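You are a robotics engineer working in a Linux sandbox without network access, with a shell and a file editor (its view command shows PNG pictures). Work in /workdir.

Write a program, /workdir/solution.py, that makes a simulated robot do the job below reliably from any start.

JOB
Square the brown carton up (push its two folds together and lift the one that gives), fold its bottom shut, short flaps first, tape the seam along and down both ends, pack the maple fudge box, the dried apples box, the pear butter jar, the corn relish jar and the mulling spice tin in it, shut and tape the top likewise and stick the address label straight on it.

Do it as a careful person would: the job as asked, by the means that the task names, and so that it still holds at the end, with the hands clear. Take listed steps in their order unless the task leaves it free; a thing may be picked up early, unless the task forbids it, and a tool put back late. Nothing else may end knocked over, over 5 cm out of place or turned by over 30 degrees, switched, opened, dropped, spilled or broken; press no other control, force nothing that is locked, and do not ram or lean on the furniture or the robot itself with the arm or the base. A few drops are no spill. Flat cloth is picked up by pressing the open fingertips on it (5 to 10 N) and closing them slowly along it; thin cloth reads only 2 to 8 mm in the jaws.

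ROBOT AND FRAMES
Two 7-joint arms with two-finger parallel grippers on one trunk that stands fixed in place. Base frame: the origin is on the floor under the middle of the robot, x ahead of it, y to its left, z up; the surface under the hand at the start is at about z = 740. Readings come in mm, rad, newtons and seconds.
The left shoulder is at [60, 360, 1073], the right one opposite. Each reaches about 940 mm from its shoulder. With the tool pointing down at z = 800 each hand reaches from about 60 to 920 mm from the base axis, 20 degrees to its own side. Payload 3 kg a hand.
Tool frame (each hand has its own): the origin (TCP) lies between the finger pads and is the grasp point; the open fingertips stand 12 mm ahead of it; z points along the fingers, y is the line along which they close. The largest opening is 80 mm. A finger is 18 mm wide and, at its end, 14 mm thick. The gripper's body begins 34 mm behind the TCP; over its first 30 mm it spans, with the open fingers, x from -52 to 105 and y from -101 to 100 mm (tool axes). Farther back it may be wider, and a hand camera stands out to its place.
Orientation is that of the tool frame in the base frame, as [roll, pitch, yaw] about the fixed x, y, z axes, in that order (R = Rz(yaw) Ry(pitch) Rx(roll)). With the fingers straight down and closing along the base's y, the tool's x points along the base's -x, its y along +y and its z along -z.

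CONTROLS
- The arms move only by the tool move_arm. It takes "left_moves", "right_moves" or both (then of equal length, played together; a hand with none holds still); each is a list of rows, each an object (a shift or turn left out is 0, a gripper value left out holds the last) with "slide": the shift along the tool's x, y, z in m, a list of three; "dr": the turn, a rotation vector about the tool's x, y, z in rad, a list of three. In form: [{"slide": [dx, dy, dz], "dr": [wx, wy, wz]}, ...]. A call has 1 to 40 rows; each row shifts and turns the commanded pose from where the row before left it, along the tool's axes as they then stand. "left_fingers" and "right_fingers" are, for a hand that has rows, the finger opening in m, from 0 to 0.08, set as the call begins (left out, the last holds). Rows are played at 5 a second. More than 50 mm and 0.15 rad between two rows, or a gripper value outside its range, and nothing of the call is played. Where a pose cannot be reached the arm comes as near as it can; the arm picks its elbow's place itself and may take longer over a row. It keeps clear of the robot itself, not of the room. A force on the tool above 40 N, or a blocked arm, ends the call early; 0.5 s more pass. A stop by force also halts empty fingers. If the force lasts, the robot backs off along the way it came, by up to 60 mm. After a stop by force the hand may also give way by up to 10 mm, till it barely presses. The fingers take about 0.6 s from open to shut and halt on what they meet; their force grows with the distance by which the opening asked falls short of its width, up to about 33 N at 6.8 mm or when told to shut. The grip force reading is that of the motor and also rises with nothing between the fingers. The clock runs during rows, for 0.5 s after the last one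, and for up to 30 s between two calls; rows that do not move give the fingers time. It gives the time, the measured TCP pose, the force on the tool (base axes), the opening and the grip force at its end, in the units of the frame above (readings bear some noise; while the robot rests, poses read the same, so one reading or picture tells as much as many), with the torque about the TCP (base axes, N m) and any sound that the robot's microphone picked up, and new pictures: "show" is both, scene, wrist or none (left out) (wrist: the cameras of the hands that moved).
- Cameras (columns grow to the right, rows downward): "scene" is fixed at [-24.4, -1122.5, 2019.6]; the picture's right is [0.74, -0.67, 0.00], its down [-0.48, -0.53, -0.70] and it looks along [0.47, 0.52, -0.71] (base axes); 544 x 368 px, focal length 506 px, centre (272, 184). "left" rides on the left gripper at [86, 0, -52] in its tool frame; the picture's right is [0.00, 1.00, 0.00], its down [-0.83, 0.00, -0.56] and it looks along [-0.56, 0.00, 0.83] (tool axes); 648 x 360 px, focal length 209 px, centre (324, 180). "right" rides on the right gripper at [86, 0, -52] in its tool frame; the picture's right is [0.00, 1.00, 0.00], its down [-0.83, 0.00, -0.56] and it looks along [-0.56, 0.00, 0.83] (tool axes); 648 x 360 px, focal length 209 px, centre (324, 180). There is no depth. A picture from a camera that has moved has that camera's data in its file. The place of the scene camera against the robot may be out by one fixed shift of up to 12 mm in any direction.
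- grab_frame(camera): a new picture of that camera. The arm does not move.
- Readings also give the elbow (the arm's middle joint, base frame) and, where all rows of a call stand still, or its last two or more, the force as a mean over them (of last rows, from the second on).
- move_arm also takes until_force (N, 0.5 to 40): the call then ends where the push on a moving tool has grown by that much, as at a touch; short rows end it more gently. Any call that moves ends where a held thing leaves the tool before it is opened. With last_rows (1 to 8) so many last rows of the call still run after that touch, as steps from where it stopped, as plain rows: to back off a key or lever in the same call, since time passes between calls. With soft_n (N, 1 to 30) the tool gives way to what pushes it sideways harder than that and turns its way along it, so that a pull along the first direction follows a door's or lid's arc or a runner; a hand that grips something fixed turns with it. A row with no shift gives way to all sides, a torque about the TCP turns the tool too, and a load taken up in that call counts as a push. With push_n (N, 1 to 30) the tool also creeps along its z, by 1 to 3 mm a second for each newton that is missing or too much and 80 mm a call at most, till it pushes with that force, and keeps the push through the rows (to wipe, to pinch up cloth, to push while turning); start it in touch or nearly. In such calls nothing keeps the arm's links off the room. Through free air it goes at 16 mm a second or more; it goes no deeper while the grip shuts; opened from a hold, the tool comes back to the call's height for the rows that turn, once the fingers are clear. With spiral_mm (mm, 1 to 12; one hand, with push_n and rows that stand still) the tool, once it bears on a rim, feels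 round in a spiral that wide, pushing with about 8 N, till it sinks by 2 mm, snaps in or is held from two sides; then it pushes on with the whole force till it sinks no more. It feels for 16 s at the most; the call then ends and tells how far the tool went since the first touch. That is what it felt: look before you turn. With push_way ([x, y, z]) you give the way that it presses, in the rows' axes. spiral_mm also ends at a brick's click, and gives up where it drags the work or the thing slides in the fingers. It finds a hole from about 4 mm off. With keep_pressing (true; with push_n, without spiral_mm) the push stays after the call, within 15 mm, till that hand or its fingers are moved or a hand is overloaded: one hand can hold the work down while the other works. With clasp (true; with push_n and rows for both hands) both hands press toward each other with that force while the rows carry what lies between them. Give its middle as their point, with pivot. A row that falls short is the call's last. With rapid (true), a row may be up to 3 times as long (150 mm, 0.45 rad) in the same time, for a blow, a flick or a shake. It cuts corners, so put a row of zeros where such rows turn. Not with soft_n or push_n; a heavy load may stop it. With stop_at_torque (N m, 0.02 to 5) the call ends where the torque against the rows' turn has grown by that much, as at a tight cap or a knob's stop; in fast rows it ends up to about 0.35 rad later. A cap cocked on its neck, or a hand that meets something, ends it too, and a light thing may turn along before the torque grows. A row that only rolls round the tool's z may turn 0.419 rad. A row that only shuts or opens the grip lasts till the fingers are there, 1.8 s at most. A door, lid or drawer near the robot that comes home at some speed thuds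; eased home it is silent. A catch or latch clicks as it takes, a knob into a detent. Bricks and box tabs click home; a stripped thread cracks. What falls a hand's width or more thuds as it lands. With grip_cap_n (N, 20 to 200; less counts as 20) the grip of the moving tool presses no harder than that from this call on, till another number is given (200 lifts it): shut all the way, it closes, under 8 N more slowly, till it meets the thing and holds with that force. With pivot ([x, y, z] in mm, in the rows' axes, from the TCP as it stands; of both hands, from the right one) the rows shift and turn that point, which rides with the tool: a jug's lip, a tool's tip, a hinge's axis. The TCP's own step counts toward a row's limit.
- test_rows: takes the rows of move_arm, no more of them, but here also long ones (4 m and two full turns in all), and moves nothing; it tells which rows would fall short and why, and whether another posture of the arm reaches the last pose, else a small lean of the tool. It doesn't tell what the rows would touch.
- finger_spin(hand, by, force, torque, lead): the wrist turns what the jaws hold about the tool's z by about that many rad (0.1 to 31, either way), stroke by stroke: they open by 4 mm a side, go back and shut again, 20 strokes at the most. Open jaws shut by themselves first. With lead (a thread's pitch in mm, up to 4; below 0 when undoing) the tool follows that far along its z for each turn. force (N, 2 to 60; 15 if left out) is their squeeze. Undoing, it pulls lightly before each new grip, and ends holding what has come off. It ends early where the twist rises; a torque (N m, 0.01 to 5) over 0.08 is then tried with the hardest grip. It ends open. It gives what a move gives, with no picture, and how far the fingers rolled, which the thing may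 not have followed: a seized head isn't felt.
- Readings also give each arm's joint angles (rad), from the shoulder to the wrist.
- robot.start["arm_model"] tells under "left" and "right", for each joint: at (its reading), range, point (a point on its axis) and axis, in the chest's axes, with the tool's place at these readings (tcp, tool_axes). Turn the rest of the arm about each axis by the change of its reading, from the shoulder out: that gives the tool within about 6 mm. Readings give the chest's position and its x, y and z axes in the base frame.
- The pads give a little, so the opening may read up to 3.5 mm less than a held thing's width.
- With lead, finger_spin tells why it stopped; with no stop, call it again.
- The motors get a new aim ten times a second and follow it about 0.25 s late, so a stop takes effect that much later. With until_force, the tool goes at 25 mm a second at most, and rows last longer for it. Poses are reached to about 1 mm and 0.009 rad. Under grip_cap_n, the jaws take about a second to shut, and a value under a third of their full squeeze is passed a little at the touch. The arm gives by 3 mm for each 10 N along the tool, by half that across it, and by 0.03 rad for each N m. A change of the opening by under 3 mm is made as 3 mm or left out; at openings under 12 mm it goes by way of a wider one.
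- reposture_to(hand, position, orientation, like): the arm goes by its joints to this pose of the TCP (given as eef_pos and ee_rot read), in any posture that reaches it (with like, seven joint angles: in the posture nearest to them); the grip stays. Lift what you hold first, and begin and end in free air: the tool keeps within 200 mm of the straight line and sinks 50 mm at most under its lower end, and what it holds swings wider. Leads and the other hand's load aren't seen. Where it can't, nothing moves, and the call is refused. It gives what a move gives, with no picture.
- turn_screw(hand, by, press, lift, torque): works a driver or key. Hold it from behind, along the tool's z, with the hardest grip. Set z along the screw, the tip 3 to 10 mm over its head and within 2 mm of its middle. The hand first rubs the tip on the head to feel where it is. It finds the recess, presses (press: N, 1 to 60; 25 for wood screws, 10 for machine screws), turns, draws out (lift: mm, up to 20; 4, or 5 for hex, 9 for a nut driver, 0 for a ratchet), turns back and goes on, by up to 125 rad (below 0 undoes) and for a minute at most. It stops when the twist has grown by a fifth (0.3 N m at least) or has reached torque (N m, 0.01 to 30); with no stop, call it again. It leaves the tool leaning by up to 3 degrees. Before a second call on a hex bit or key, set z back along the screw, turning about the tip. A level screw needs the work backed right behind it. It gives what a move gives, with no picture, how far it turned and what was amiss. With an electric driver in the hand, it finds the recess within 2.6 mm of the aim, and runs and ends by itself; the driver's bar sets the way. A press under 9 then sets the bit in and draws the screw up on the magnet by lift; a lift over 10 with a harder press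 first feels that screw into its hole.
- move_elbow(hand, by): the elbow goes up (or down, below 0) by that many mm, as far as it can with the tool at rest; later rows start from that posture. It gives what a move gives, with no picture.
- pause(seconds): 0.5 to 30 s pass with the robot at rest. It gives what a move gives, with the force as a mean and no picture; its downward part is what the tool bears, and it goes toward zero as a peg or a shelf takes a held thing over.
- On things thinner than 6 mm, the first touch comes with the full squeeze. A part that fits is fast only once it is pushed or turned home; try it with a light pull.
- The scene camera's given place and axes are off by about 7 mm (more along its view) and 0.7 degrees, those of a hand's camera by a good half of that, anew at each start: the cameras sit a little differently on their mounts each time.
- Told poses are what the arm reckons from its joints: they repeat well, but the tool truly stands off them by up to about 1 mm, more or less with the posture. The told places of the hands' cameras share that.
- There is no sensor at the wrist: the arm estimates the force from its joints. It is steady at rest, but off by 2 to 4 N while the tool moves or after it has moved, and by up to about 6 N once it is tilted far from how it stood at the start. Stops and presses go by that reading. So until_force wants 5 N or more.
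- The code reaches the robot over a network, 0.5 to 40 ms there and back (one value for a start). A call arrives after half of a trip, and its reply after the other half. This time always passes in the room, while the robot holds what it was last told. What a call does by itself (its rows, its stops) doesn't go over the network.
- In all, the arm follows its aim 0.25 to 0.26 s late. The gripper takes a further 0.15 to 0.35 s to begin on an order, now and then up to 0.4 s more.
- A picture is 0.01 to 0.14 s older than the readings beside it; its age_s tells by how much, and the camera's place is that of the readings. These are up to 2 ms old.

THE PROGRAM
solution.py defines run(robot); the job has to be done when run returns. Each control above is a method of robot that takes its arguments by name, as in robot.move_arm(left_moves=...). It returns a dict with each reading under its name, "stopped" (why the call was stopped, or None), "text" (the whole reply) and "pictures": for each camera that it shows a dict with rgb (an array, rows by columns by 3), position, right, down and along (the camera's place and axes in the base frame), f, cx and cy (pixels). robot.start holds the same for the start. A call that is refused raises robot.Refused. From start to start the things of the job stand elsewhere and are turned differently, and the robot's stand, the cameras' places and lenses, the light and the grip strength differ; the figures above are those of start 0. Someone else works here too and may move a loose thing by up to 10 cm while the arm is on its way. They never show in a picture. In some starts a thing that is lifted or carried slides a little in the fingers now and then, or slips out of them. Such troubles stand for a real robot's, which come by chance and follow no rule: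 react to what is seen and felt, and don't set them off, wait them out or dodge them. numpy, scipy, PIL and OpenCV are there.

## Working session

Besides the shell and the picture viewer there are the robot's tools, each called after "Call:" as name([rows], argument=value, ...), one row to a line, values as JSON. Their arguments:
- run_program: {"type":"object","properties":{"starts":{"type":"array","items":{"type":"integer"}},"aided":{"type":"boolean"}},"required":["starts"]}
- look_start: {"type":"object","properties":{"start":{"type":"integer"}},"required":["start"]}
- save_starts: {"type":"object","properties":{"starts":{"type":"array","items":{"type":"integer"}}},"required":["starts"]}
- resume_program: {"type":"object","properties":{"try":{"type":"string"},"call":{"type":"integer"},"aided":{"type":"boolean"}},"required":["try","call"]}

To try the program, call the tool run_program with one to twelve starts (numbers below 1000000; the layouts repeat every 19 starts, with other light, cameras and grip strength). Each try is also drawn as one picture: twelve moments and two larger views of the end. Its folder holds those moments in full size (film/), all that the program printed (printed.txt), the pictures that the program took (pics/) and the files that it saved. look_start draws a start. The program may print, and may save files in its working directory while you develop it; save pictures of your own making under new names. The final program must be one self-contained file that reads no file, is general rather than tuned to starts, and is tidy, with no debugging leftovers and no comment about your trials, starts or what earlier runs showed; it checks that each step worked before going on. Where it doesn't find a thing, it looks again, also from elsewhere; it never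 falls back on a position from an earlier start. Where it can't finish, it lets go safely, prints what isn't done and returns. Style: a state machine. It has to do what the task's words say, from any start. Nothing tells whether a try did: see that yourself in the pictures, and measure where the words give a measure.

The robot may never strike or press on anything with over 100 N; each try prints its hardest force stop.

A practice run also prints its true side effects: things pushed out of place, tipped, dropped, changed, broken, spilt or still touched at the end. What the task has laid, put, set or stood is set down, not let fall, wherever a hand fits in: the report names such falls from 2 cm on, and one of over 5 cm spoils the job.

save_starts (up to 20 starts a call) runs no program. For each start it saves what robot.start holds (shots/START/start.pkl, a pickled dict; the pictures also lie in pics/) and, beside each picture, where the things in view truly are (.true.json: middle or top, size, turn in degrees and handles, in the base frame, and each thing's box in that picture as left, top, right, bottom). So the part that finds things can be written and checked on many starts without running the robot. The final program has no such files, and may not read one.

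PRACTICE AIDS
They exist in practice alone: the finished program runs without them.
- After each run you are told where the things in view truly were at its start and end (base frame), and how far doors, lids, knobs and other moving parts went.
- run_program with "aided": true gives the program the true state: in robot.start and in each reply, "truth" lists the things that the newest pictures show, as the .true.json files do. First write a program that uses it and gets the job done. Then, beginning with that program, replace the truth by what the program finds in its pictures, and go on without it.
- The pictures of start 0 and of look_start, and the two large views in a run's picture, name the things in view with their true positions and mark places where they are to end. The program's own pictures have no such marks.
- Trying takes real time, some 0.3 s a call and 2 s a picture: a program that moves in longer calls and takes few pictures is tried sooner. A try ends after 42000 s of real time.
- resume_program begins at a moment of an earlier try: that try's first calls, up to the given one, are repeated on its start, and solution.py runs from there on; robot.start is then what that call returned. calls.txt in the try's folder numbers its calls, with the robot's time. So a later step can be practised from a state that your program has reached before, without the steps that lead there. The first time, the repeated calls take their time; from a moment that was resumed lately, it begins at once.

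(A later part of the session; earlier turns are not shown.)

View /workdir/v/s0.png

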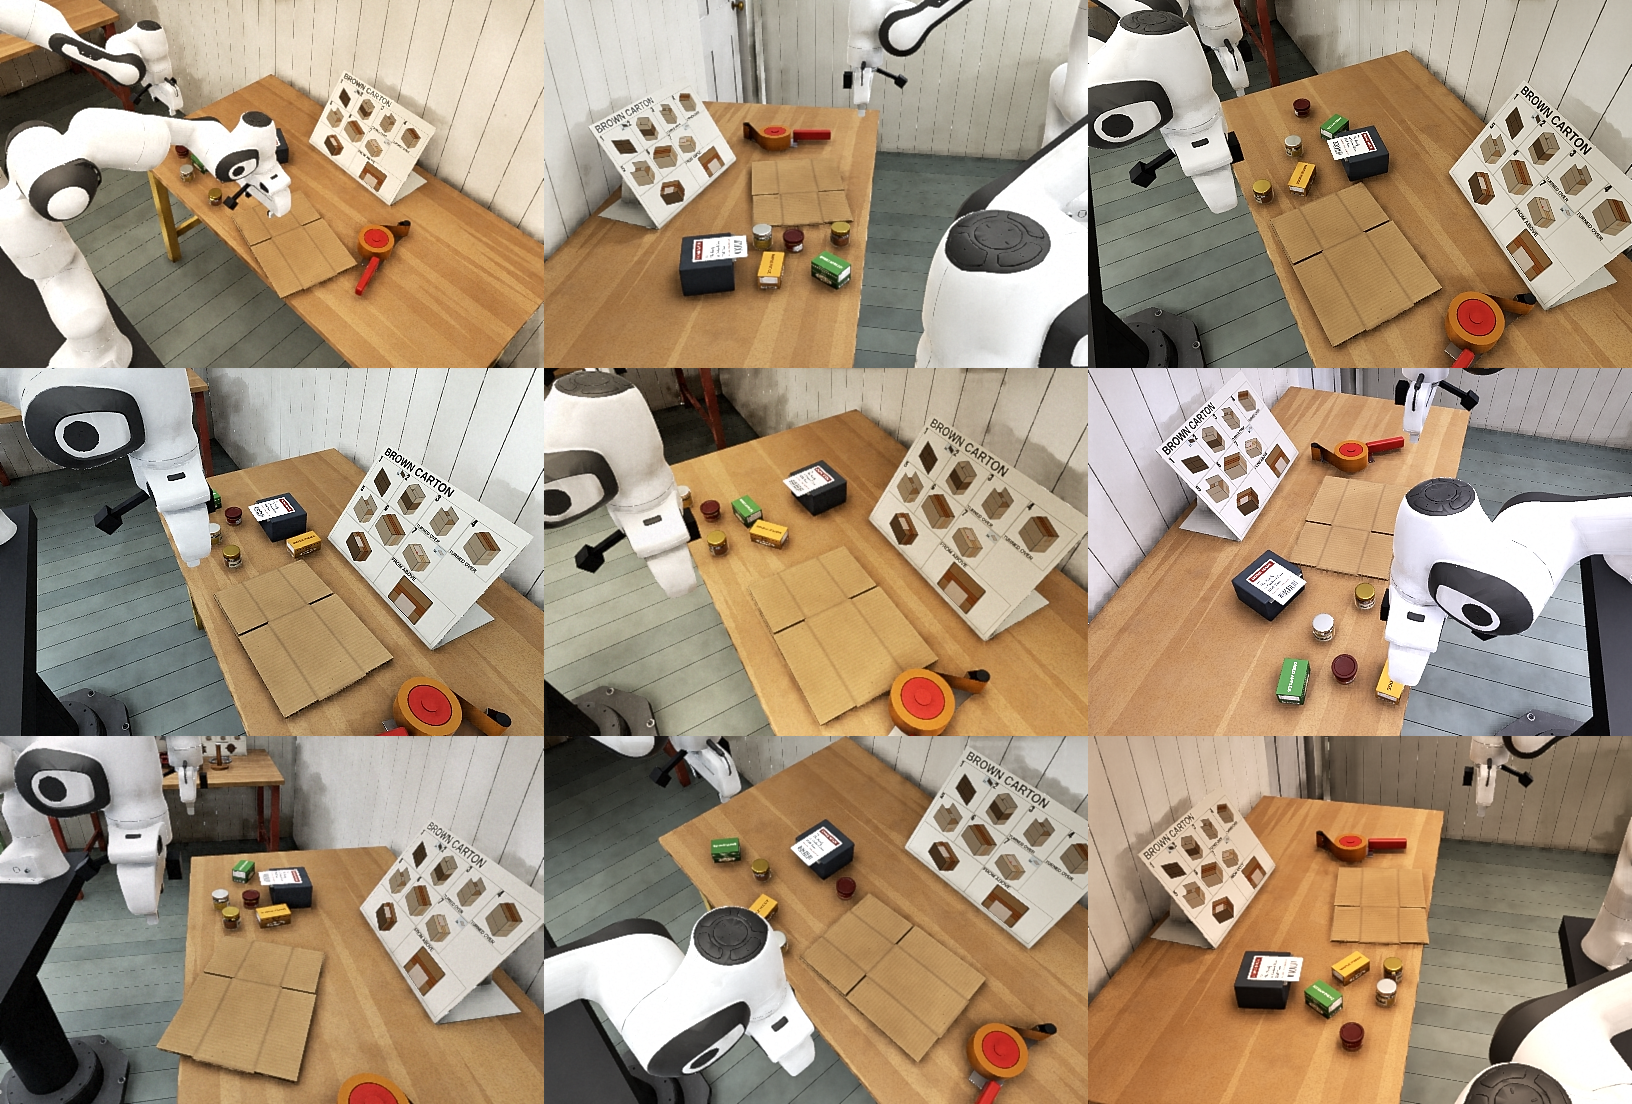

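View /workdir/v/s1.png

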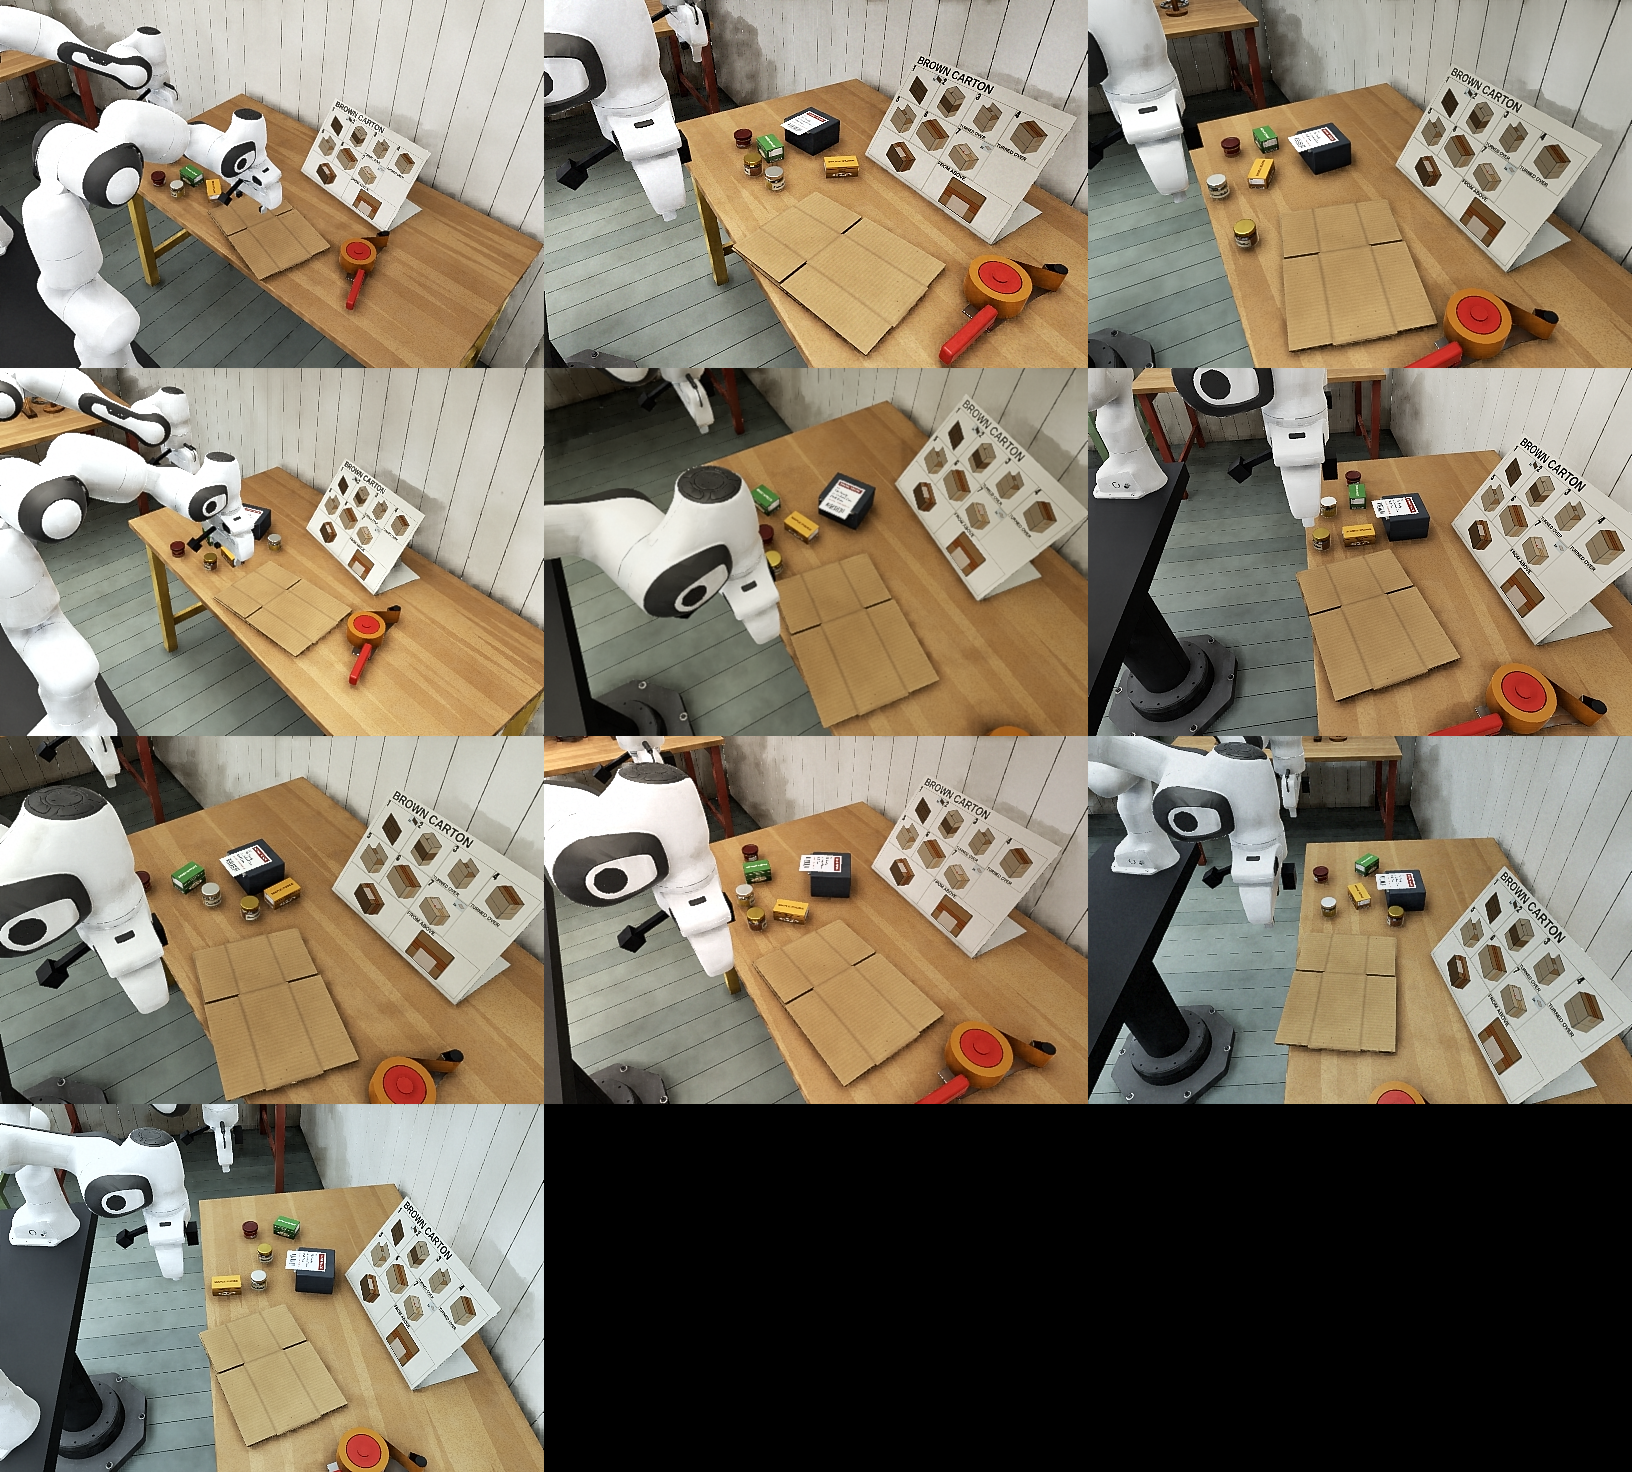

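```bash
cd /workdir; cat > base0.py <<'EOF'
import numpy as np, json, time
from scipy.spatial.transform import Rotation as Rot
from PIL import Image
A=np.array
def rpy(r): return Rot.from_euler('xyz',r).as_matrix()
def Rz(a): return Rot.from_rotvec([0,0,a]).as_matrix()
def Ry(a): return Rot.from_rotvec([0,a,0]).as_matrix()
def Rx(a): return Rot.from_rotvec([a,0,0]).as_matrix()
D=np.diag([-1.,1,-1])
rad=np.radians
def unit(v):
    v=A(v,float); return v/np.linalg.norm(v)
def frame(z,x):
    z=unit(z); x=A(x,float); x=unit(x-z*(x@z)); return np.c_[x,np.cross(z,x),z]
class B:
    def __init__(s,robot):
        s.r=robot; s.last=robot.start; s.n=0
    def pose(s,h):
        return A(s.last[h+'_eef_pos'],float), rpy(s.last[h+'_ee_rot'])
    def rows(s,p0,R0,p1,R1,n):
        rv=Rot.from_matrix(R0.T@R1).as_rotvec(); out=[]; R=R0
        dR=Rot.from_rotvec(rv/n).as_matrix()
        for i in range(n):
            out.append({'slide':list(R.T@(p1-p0)/n/1000),'dr':list(rv/n)}); R=R@dR
        return out
    def go(s,left=None,right=None,step=45,**kw):
        T={h:t for h,t in (('left',left),('right',right)) if t is not None}
        n=1
        for h,(p,R) in T.items():
            p0,R0=s.pose(h)
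            n=max(n,int(np.ceil(np.linalg.norm(A(p)-p0)/step)),int(np.ceil(Rot.from_matrix(R0.T@R).magnitude()/0.14)))
        n=min(n,40)
        for h,(p,R) in T.items():
            kw[h+'_moves']=s.rows(*s.pose(h),A(p,float),R,n)
        s.last=s.r.move_arm(**kw)
        for h,(p,R) in T.items():
            q,Q=s.pose(h)
            print(h,'->',np.round(p),'err',np.round(q-p,1),round(np.degrees(Rot.from_matrix(Q.T@R).magnitude()),1),'F',s.last[h+'_contact_force'],'w',s.last[h+'_width'],s.last['stopped'] or '')
        return s.last
    def shot(s,cam):
        r=s.r.grab_frame(camera=cam); return r
def lookat(cam,target,upish):
    """tool pose which puts camera at cam looking at target; picture-down is about upish"""
    al=unit(A(target,float)-cam); dn=A(upish,float); dn=unit(dn-al*(dn@al)); rt=np.cross(dn,al)
    C=np.c_[[0,1,0],unit([-.827,0,-.563]),unit([-.563,0,.827])]
    R=np.c_[rt,dn,al]@C.T
    return A(cam,float)-R@A([86,0,-52.]),R
EOF
cat > e1.py <<'EOF'
def run(robot):
    b=B(robot)
    for t in robot.start.get('truth',[]): print(t)
    b.go(right=([800,-330,1000],Ry(rad(-60))@D))
    r=b.shot('right'); print(r.keys()); print(r['text'])
    b.go(right=([880,-330,980],Ry(rad(-75))@D))
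    r=b.shot('right')
    b.go(right=([700,-680,950],D))
    r=b.shot('right')
    for t in r.get('truth',[]): print(t)
    b.go(right=([740,-680,860],Ry(rad(-34))@D))
    r=b.shot('right')
    b.shot('scene')
EOF
cat base0.py e1.py > solution.py
```

```text
(no output)
```

Call:
run_program(starts=[0], aided=true)

```text
start 0: the program ran to its end; ended at 10 s after 9 calls; force stops 0; side effects: none; picture: runs/002_start0/film.png
truly, at the start (base frame, mm): brown carton middle [713.0, -334.0, 742.0], turned -105.0 degrees; maple fudge box middle [730.0, -41.0, 758.0], turned -6.0 degrees; brown carton inside top [665.0, -321.0, 818.0], turned -105.0 degrees; dried apples box middle [689.0, 59.0, 762.0], turned -91.0 degrees; pear butter jar middle [617.0, -113.0, 763.0], turned -144.0 degrees; corn relish jar middle [612.0, 47.0, 763.0], turned -121.0 degrees; mulling spice tin middle [671.0, 160.0, 760.0], turned -81.0 degrees; address label middle [887.0, -43.0, 815.0], turned -117.0 degrees; brown carton back bottom flap middle [584.0, -455.0, 751.0], turned to 0.0 degrees (shut 90.0, open 0.0); brown carton back wall middle [675.0, -479.0, 751.0], turned to 178.0 degrees (shut 90.0, open 0.0); brown carton front bottom flap middle [623.0, -310.0, 742.0], turned to 0.0 degrees (shut 90.0, open 0.0); brown carton left bottom flap middle [634.0, -282.0, 748.0], turned to 0.0 degrees (shut 90.0, open 0.0); brown carton left wall middle [721.0, -305.0, 748.0], turned to 2.0 degrees (shut 90.0, open 0.0); brown carton back top flap middle [766.0, -503.0, 751.0], turned to 0.0 degrees (shut 90.0, open 0.0); brown carton front top flap middle [804.0, -358.0, 742.0], turned to 0.0 degrees (shut 90.0, open 0.0); brown carton left top flap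 middle [808.0, -328.0, 748.0], turned to 0.0 degrees (shut 90.0, open 0.0)
truly, at the end (base frame, mm): brown carton middle [713.0, -334.0, 742.0], turned -105.0 degrees; maple fudge box middle [730.0, -41.0, 758.0], turned -6.0 degrees; brown carton inside top [665.0, -321.0, 818.0], turned -105.0 degrees; dried apples box middle [689.0, 59.0, 762.0], turned -91.0 degrees; pear butter jar middle [617.0, -113.0, 763.0], turned -144.0 degrees; corn relish jar middle [612.0, 47.0, 763.0], turned -121.0 degrees; mulling spice tin middle [671.0, 160.0, 760.0], turned -81.0 degrees; address label middle [887.0, -43.0, 815.0], turned -117.0 degrees; red tape gun middle [833.0, -622.0, 769.0], turned 18.0 degrees; brown carton right top flap middle [754.0, -531.0, 744.0], turned to -0.0 degrees (shut 90.0, open 0.0); brown carton back top flap middle [766.0, -503.0, 751.0], turned to 0.0 degrees (shut 90.0, open 0.0); brown carton right wall middle [667.0, -508.0, 744.0], turned to 2.0 degrees (shut 90.0, open 0.0); brown carton back wall middle [675.0, -479.0, 751.0], turned to 178.0 degrees (shut 90.0, open 0.0); brown carton back bottom flap middle [584.0, -455.0, 751.0], turned to 0.0 degrees (shut 90.0, open 0.0); brown carton front top flap middle [804.0, -358.0, 742.0], turned to 0.0 degrees (shut 90.0, open 0.0); brown carton left top flap middle [808.0, -328.0, 748.0], turned to 0.0 degrees (shut 90.0, open 0.0)
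truly, parts that move: brown carton back bottom flap turns from 90 (shut) to 0 (open) degrees: 0 at the start, 0 to 0 on the way, 0 at the end; brown carton back wall turns from 90 (shut) to 0 (open) degrees: 178 at the start, 178 to 178 on the way, 178 at the end; brown carton front bottom flap turns from 90 (shut) to 0 (open) degrees: 0 at the start, 0 to 0 on the way, 0 at the end; brown carton left bottom flap turns from 90 (shut) to 0 (open) degrees: 0 at the start, 0 to 0 on the way, 0 at the end; brown carton left wall turns from 90 (shut) to 0 (open) degrees: 2 at the start, 2 to 2 on the way, 2 at the end; brown carton back top flap turns from 90 (shut) to 0 (open) degrees: 0 at the start, 0 to 0 on the way, 0 at the end; brown carton front top flap turns from 90 (shut) to 0 (open) degrees: 0 at the start, 0 to 0 on the way, 0 at the end; brown carton left top flap turns from 90 (shut) to 0 (open) degrees: 0 at the start, 0 to 0 on the way, 0 at the end
}
{'name': 'dried apples box', 'centre': [689.0, 59.0, 762.0], 'size': [75.0, 50.0, 44.0], 'yaw': -91.0, 'tilt': 0, 'foot_top_z': [740.0, 784.0]}
{'name': 'pear butter jar', 'centre': [617.0, -113.0, 763.0], 'size': [48.0, 48.0, 47.0], 'yaw': -144.0, 'tilt': 0, 'foot_top_z': [740.0, 787.0]}
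{'name': 'corn relish jar', 'centre': [612.0, 47.0, 763.0], 'size': [48.0, 48.0, 47.0], 'yaw': -121.0, 'tilt': 0, 'foot_top_z': [740.0, 787.0]}
{'name': 'mulling spice tin', 'centre': [671.0, 160.0, 760.0], 'size': [54.0, 54.0, 40.0], 'yaw': -81.0, 'tilt': 0, 'foot_top_z': [740.0, 780.0]}
{'name': 'address label', 'centre': [887.0, -43.0, 815.0], 'size': [76.0, 114.0, 0.0], 'yaw': -117.0, 'tilt': 0, 'foot_top_z': [814.0, 816.0]}
{'name': 'red tape gun', 'centre': [833.0, -622.0, 769.0], 'size': [307.0, 125.0, 58.0], 'yaw': 18.0, 'tilt': 0, 'foot_top_z': [740.0, 798.0], 'handles': [[749.0, -667.0, 769.0]]}
{'name': 'brown carton right top flap', 'centre': [754.0, -531.0, 744.0], 'handles': [[783.0, -538.0, 744.0]], 'moves': 'turns', 'axis': [-0.26, -0.97, 0.03], 'pivot': [717.0, -521.0, 744.0], 'now': -0.0, 'shut_open': [90.0, 0.0]}
{'name': 'brown carton right wall', 'centre': [667.0, -508.0, 744.0], 'moves': 'turns', 'axis': [-0.97, 0.26, 0.0], 'pivot': [687.0, -435.0, 743.0], 'now': 2.0, 'shut_open': [90.0, 0.0]}
{'name': 'brown carton back top flap', 'centre': [766.0, -503.0, 751.0], 'handles': [[795.0, -510.0, 751.0]], 'moves': 'turns', 'axis': [0.26, 0.97, 0.0], 'pivot': [729.0, -493.0, 751.0], 'now': 0.0, 'shut_open': [90.0, 0.0]}
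{'name': 'brown carton back wall', 'centre': [675.0, -479.0, 751.0], 'moves': 'turns', 'axis': [-0.97, 0.26, 0.0], 'pivot': [648.0, -580.0, 749.0], 'now': 178.0, 'shut_open': [90.0, 0.0]}
{'name': 'brown carton back bottom flap', 'centre': [584.0, -455.0, 751.0], 'handles': [[547.0, -480.0, 751.0]], 'moves': 'turns', 'axis': [-0.26, -0.97, 0.0], 'pivot': [621.0, -464.0, 751.0], 'now': 0.0, 'shut_open': [90.0, 0.0]}
{'name': 'brown carton front top flap', 'centre': [804.0, -358.0, 742.0], 'handles': [[833.0, -365.0, 742.0]], 'moves': 'turns', 'axis': [-0.26, -0.97, 0.0], 'pivot': [767.0, -348.0, 742.0], 'now': 0.0, 'shut_open': [90.0, 0.0]}
{'name': 'brown carton left top flap', 'centre': [808.0, -328.0, 748.0], 'handles': [[837.0, -335.0, 748.0]], 'moves': 'turns', 'axis': [0.26, 0.97, -0.03], 'pivot': [771.0, -318.0, 748.0], 'now': 0.0, 'shut_open': [90.0, 0.0]}
right -> [ 740 -680  860] err [0.1 0.7 1.1] 0.2 F [0.5, -0.5, 2.0] w 79.9
```

```bash
cd /workdir; ls -R runs/002_start0 | head -60; cat runs/002_start0/calls.txt; grep -v "^{" runs/002_start0/printed.txt | cut -c1-300; 
cat > vw.py <<'EOF'
#!/usr/bin/env python3
import sys
from PIL import Image
# vw.py out scale cols file[:l,t,r,b] ...
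out,sc,cols=sys.argv[1],float(sys.argv[2]),int(sys.argv[3]); ims=[]
for f in sys.argv[4:]:
    box=None
    if ':' in f: f,bx=f.split(':'); box=tuple(map(int,bx.split(',')))
    im=Image.open(f).convert('RGB')
    if box: im=im.crop(box)
    ims.append(im.resize((int(im.width*sc),int(im.height*sc)),Image.LANCZOS))
w=max(i.width for i in ims); h=max(i.height for i in ims)
W=Image.new('RGB',(w*min(cols,len(ims)),h*((len(ims)+cols-1)//cols)))
for j,i in enumerate(ims): W.paste(i,((j%cols)*w,(j//cols)*h))
W.save(out)
EOF
chmod +x vw.py
```

```text
runs/002_start0:
calls.txt
film
film.png
pics
printed.txt
solution.py

runs/002_start0/film:
00_0s.png
01_0s.png
02_8s.png
03_8s.png
04_8s.png
05_8s.png
06_10s.png
07_10s.png
08_10s.png
09_10s.png
10_10s.png
11_10s.png

runs/002_start0/pics:
000_left.json
000_left.png
000_right.json
000_right.png
000_scene.json
000_scene.png
002_right.json
002_right.png
004_right.json
004_right.png
007_right.json
007_right.png
009_right.json
009_right.png
010_scene.json
010_scene.png
1 2.9 s move_arm
2 3.0 s grab_frame
3 4.7 s move_arm
4 4.7 s grab_frame
5 7.8 s move_arm
6 7.9 s grab_frame
7 9.4 s move_arm
8 9.5 s grab_frame
9 9.5 s grab_frame
right -> [ 800 -330 1000] err [ 0.2 -1.2  0.6] 0.2 F [1.3, 0.8, 1.1] w 79.9 
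dict_keys(['stopped', 'text', 'taken', 'truth', 'pictures'])
taken
right -> [ 880 -330  980] err [-37.1   1.6   9.6] 7.4 F [0.5, 1.3, -0.2] w 79.9 
right -> [ 700 -680  950] err [ 2.2  0.1 -0.1] 0.3 F [0.9, -0.5, 1.0] w 79.9 
right -> [ 740 -680  860] err [0.1 0.7 1.1] 0.2 F [0.5, -0.5, 2.0] w 79.9 
```

```bash
cd /workdir; P=runs/002_start0/pics; ./vw.py v/a.png 1.3 2 $P/002_right.png $P/004_right.png $P/007_right.png $P/009_right.png; python3 -c "
from PIL import Image
im=Image.open('$P/004_right.png').rotate(180); im.resize((1944,1080),Image.LANCZOS).save('v/b.png')"
```

```text
(no output)
```

View /workdir/v/a.png

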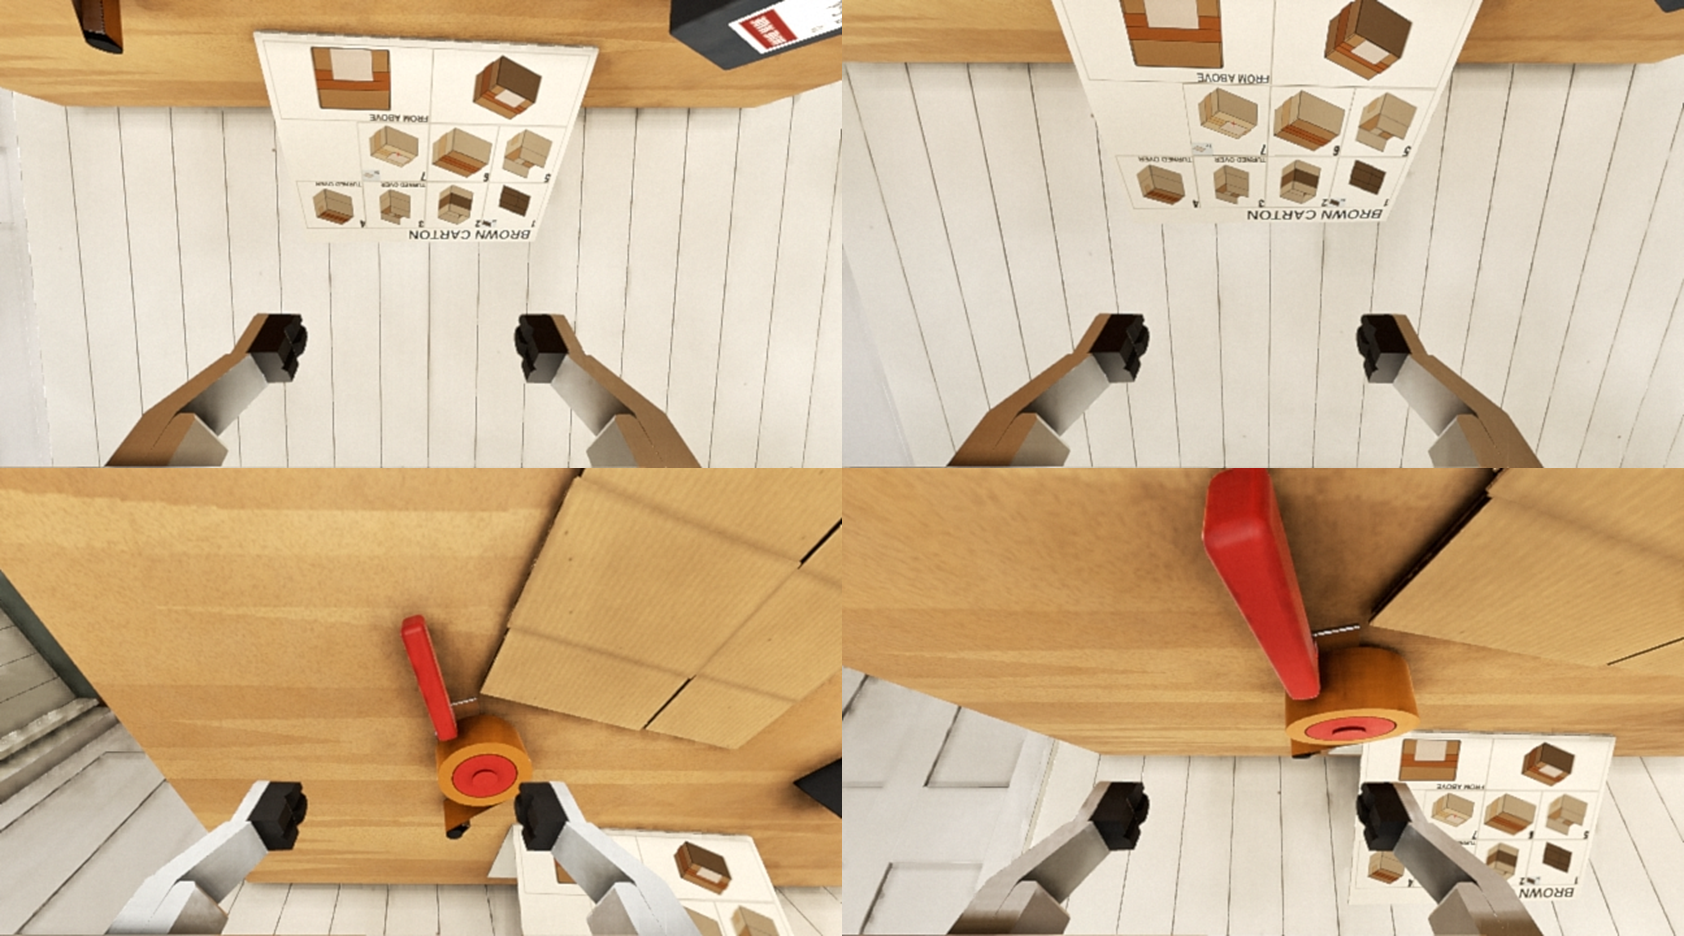

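```bash
cd /workdir; cat > e1.py <<'EOF'
def run(robot):
    b=B(robot)
    R=frame([1,0,-0.1],[0,0,-1])
    b.go(right=([850,-300,1000],frame([1,0,-.5],[0,0,-1])))
    b.go(right=([1000,-300,1060],frame([1,0,-.5],[0,0,-1])))
    b.shot('right')
    b.go(right=([1020,-270,1000],frame([1,0,-1.0],[0,0,-1])))
    b.shot('right')
    b.go(right=([950,-270,1000],frame([0.3,0,-1.0],[-1,0,0])))
    b.shot('right')
    b.go(right=([800,-500,1000],D))
    g=A([833,-622,769.]); u=A([np.cos(rad(18)),np.sin(rad(18)),0]); v=A([-u[1],u[0],0])
    for cam,tg,dn in [(g+[0,0,200],g,u),(g+u*100+[0,0,150],g+u*100,u),(g-u*50+[0,0,150],g-u*50,u)]:
        b.go(right=lookat(cam,tg,dn)); b.shot('right')
    b.go(right=([760,-500,1000],D))
    b.go(right=([760,-500,1000],Rz(rad(-72))@D))
    for k in (0,80,-60):
        b.go(right=(g+u*k+v*90+[0,0,70],Rz(rad(-72))@D)); b.shot('right')
    b.go(right=([760,-500,1000],Rz(rad(-72))@D))
    b.go(right=([760,-600,1000],D))
    b.go(right=([760,-700,1000],Rz(rad(100))@D))
    for k in (0,-60):
        b.go(right=(g+u*k-v*90+[0,0,70],Rz(rad(100))@D)); b.shot('right')
EOF
cat base0.py e1.py > solution.py
```

```text
(no output)
```

Call:
run_program(starts=[0])

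```text
start 0: the program ran to its end; ended at 34 s after 29 calls; force stops 0; side effects: none; picture: runs/003_start0/film.png
truly, at the start (base frame, mm): brown carton middle [713.0, -334.0, 742.0], turned -105.0 degrees; maple fudge box middle [730.0, -41.0, 758.0], turned -6.0 degrees; brown carton inside top [665.0, -321.0, 818.0], turned -105.0 degrees; dried apples box middle [689.0, 59.0, 762.0], turned -91.0 degrees; pear butter jar middle [617.0, -113.0, 763.0], turned -144.0 degrees; corn relish jar middle [612.0, 47.0, 763.0], turned -121.0 degrees; mulling spice tin middle [671.0, 160.0, 760.0], turned -81.0 degrees; address label middle [887.0, -43.0, 815.0], turned -117.0 degrees; brown carton back bottom flap middle [584.0, -455.0, 751.0], turned to 0.0 degrees (shut 90.0, open 0.0); brown carton back wall middle [675.0, -479.0, 751.0], turned to 178.0 degrees (shut 90.0, open 0.0); brown carton front bottom flap middle [623.0, -310.0, 742.0], turned to 0.0 degrees (shut 90.0, open 0.0); brown carton left bottom flap middle [634.0, -282.0, 748.0], turned to 0.0 degrees (shut 90.0, open 0.0); brown carton left wall middle [721.0, -305.0, 748.0], turned to 2.0 degrees (shut 90.0, open 0.0); brown carton back top flap middle [766.0, -503.0, 751.0], turned to 0.0 degrees (shut 90.0, open 0.0); brown carton front top flap middle [804.0, -358.0, 742.0], turned to 0.0 degrees (shut 90.0, open 0.0); brown carton left top flap middle [808.0, -328.0, 748.0], turned to 0.0 degrees (shut 90.0, open 0.0)
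truly, at the end (base frame, mm): brown carton middle [713.0, -334.0, 742.0], turned -105.0 degrees; maple fudge box middle [730.0, -41.0, 758.0], turned -6.0 degrees; brown carton inside top [665.0, -321.0, 818.0], turned -105.0 degrees; dried apples box middle [689.0, 59.0, 762.0], turned -91.0 degrees; pear butter jar middle [617.0, -113.0, 763.0], turned -144.0 degrees; corn relish jar middle [612.0, 47.0, 763.0], turned -121.0 degrees; mulling spice tin middle [671.0, 160.0, 760.0], turned -81.0 degrees; address label middle [887.0, -43.0, 815.0], turned -117.0 degrees; red tape gun middle [833.0, -622.0, 769.0], turned 18.0 degrees; brown carton right top flap middle [754.0, -531.0, 744.0], turned to -0.0 degrees (shut 90.0, open 0.0); brown carton back top flap middle [766.0, -503.0, 751.0], turned to 0.0 degrees (shut 90.0, open 0.0); brown carton right wall middle [667.0, -508.0, 744.0], turned to 2.0 degrees (shut 90.0, open 0.0); brown carton back wall middle [675.0, -479.0, 751.0], turned to 178.0 degrees (shut 90.0, open 0.0); brown carton right bottom flap middle [580.0, -485.0, 744.0], turned to -0.0 degrees (shut 90.0, open 0.0); brown carton back bottom flap middle [584.0, -455.0, 751.0], turned to 0.0 degrees (shut 90.0, open 0.0); brown carton front top flap middle [804.0, -358.0, 742.0], turned to 0.0 degrees (shut 90.0, open 0.0)
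truly, parts that move: brown carton back bottom flap turns from 90 (shut) to 0 (open) degrees: 0 at the start, 0 to 0 on the way, 0 at the end; brown carton back wall turns from 90 (shut) to 0 (open) degrees: 178 at the start, 178 to 178 on the way, 178 at the end; brown carton front bottom flap turns from 90 (shut) to 0 (open) degrees: 0 at the start, 0 to 0 on the way, 0 at the end; brown carton left bottom flap turns from 90 (shut) to 0 (open) degrees: 0 at the start, 0 to 0 on the way, 0 at the end; brown carton left wall turns from 90 (shut) to 0 (open) degrees: 2 at the start, 2 to 2 on the way, 2 at the end; brown carton back top flap turns from 90 (shut) to 0 (open) degrees: 0 at the start, 0 to 0 on the way, 0 at the end; brown carton front top flap turns from 90 (shut) to 0 (open) degrees: 0 at the start, 0 to 0 on the way, 0 at the end; brown carton left top flap turns from 90 (shut) to 0 (open) degrees: 0 at the start, 0 to 0 on the way, 0 at the end
right -> [ 850 -300 1000] err [-0.4  0.   0. ] 0.2 F [1.0, -0.1, -0.3] w 79.9 
right -> [1000 -300 1060] err [ 0.  -0.5  0.3] 0.2 F [0.1, -0.2, 0.9] w 79.9 
right -> [1020 -270 1000] err [-19.2 -27.4  54.4] 17.1 F [0.2, -1.1, -0.4] w 79.9 
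right -> [ 950 -270 1000] err [ 22.7 -14.4  28.4] 22.6 F [0.5, 0.3, -0.2] w 79.9 
right -> [ 800 -500 1000] err [ 1.9  0.7 -0.4] 0.3 F [1.5, -0.5, 0.1] w 79.9 
right -> [ 873. -609.  878.] err [-57.3  86.8  96.9] 30.4 F [1.1, -0.3, 1.2] w 79.9 
right -> [ 968. -578.  828.] err [-151.7   55.2  145.3] 30.4 F [2.2, -0.3, 0.6] w 79.9 
right -> [ 825. -625.  828.] err [ -9.5 100.6 144.4] 30.3 F [1.9, 0.2, 0.6] w 79.9 
right -> [ 760 -500 1000] err [ 0.3  1.  -1.7] 0.3 F [1.6, -0.5, 0.7] w 79.9 
right -> [ 760 -500 1000] err [-0.4 -1.   1.2] 0.2 F [2.2, 0.3, 1.3] w 79.9 
right -> [ 805. -536.  839.] err [-0.5 -1.  -0.1] 0.1 F [2.1, -0.1, -0.6] w 79.9 
right -> [ 881. -512.  839.] err [-30.2  -8.8   0.1] 0.2 F [1.3, -0.8, 0.6] w 79.9 
right -> [ 748. -555.  839.] err [-0.5  0.2  0.3] 0.3 F [2.0, 0.0, 0.1] w 79.9 
right -> [ 760 -500 1000] err [ 1.   0.1 -0.4] 0.4 F [1.2, -1.4, 0.4] w 79.9 
right -> [ 760 -600 1000] err [ 0.5 -1.   0.4] 0.6 F [1.4, 1.2, -0.8] w 79.9 
right -> [ 760 -700 1000] err [-0.2  1.5  0.6] 0.4 F [2.4, 0.1, 1.6] w 79.9 
right -> [ 861. -708.  839.] err [-75.3   6.7 117.1] 0.4 F [1.3, 0.5, 0.9] w 79.9 
right -> [ 804. -726.  839.] err [-17.2  22.1  98. ] 0.3 F [0.9, -1.0, -0.1] w 79.9
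```

```bash
cd /workdir; P=runs/003_start0/pics; ls $P | grep png; ./vw.py v/a.png 1.3 2 $(ls $P/*right.png | tail -n +2 | head -6); ./vw.py v/b.png 1.3 2 $(ls $P/*right.png | tail -n +8)
```

```text
000_left.png
000_right.png
000_scene.png
003_right.png
006_right.png
008_right.png
012_right.png
014_right.png
016_right.png
021_right.png
024_right.png
026_right.png
032_right.png
035_right.png
```

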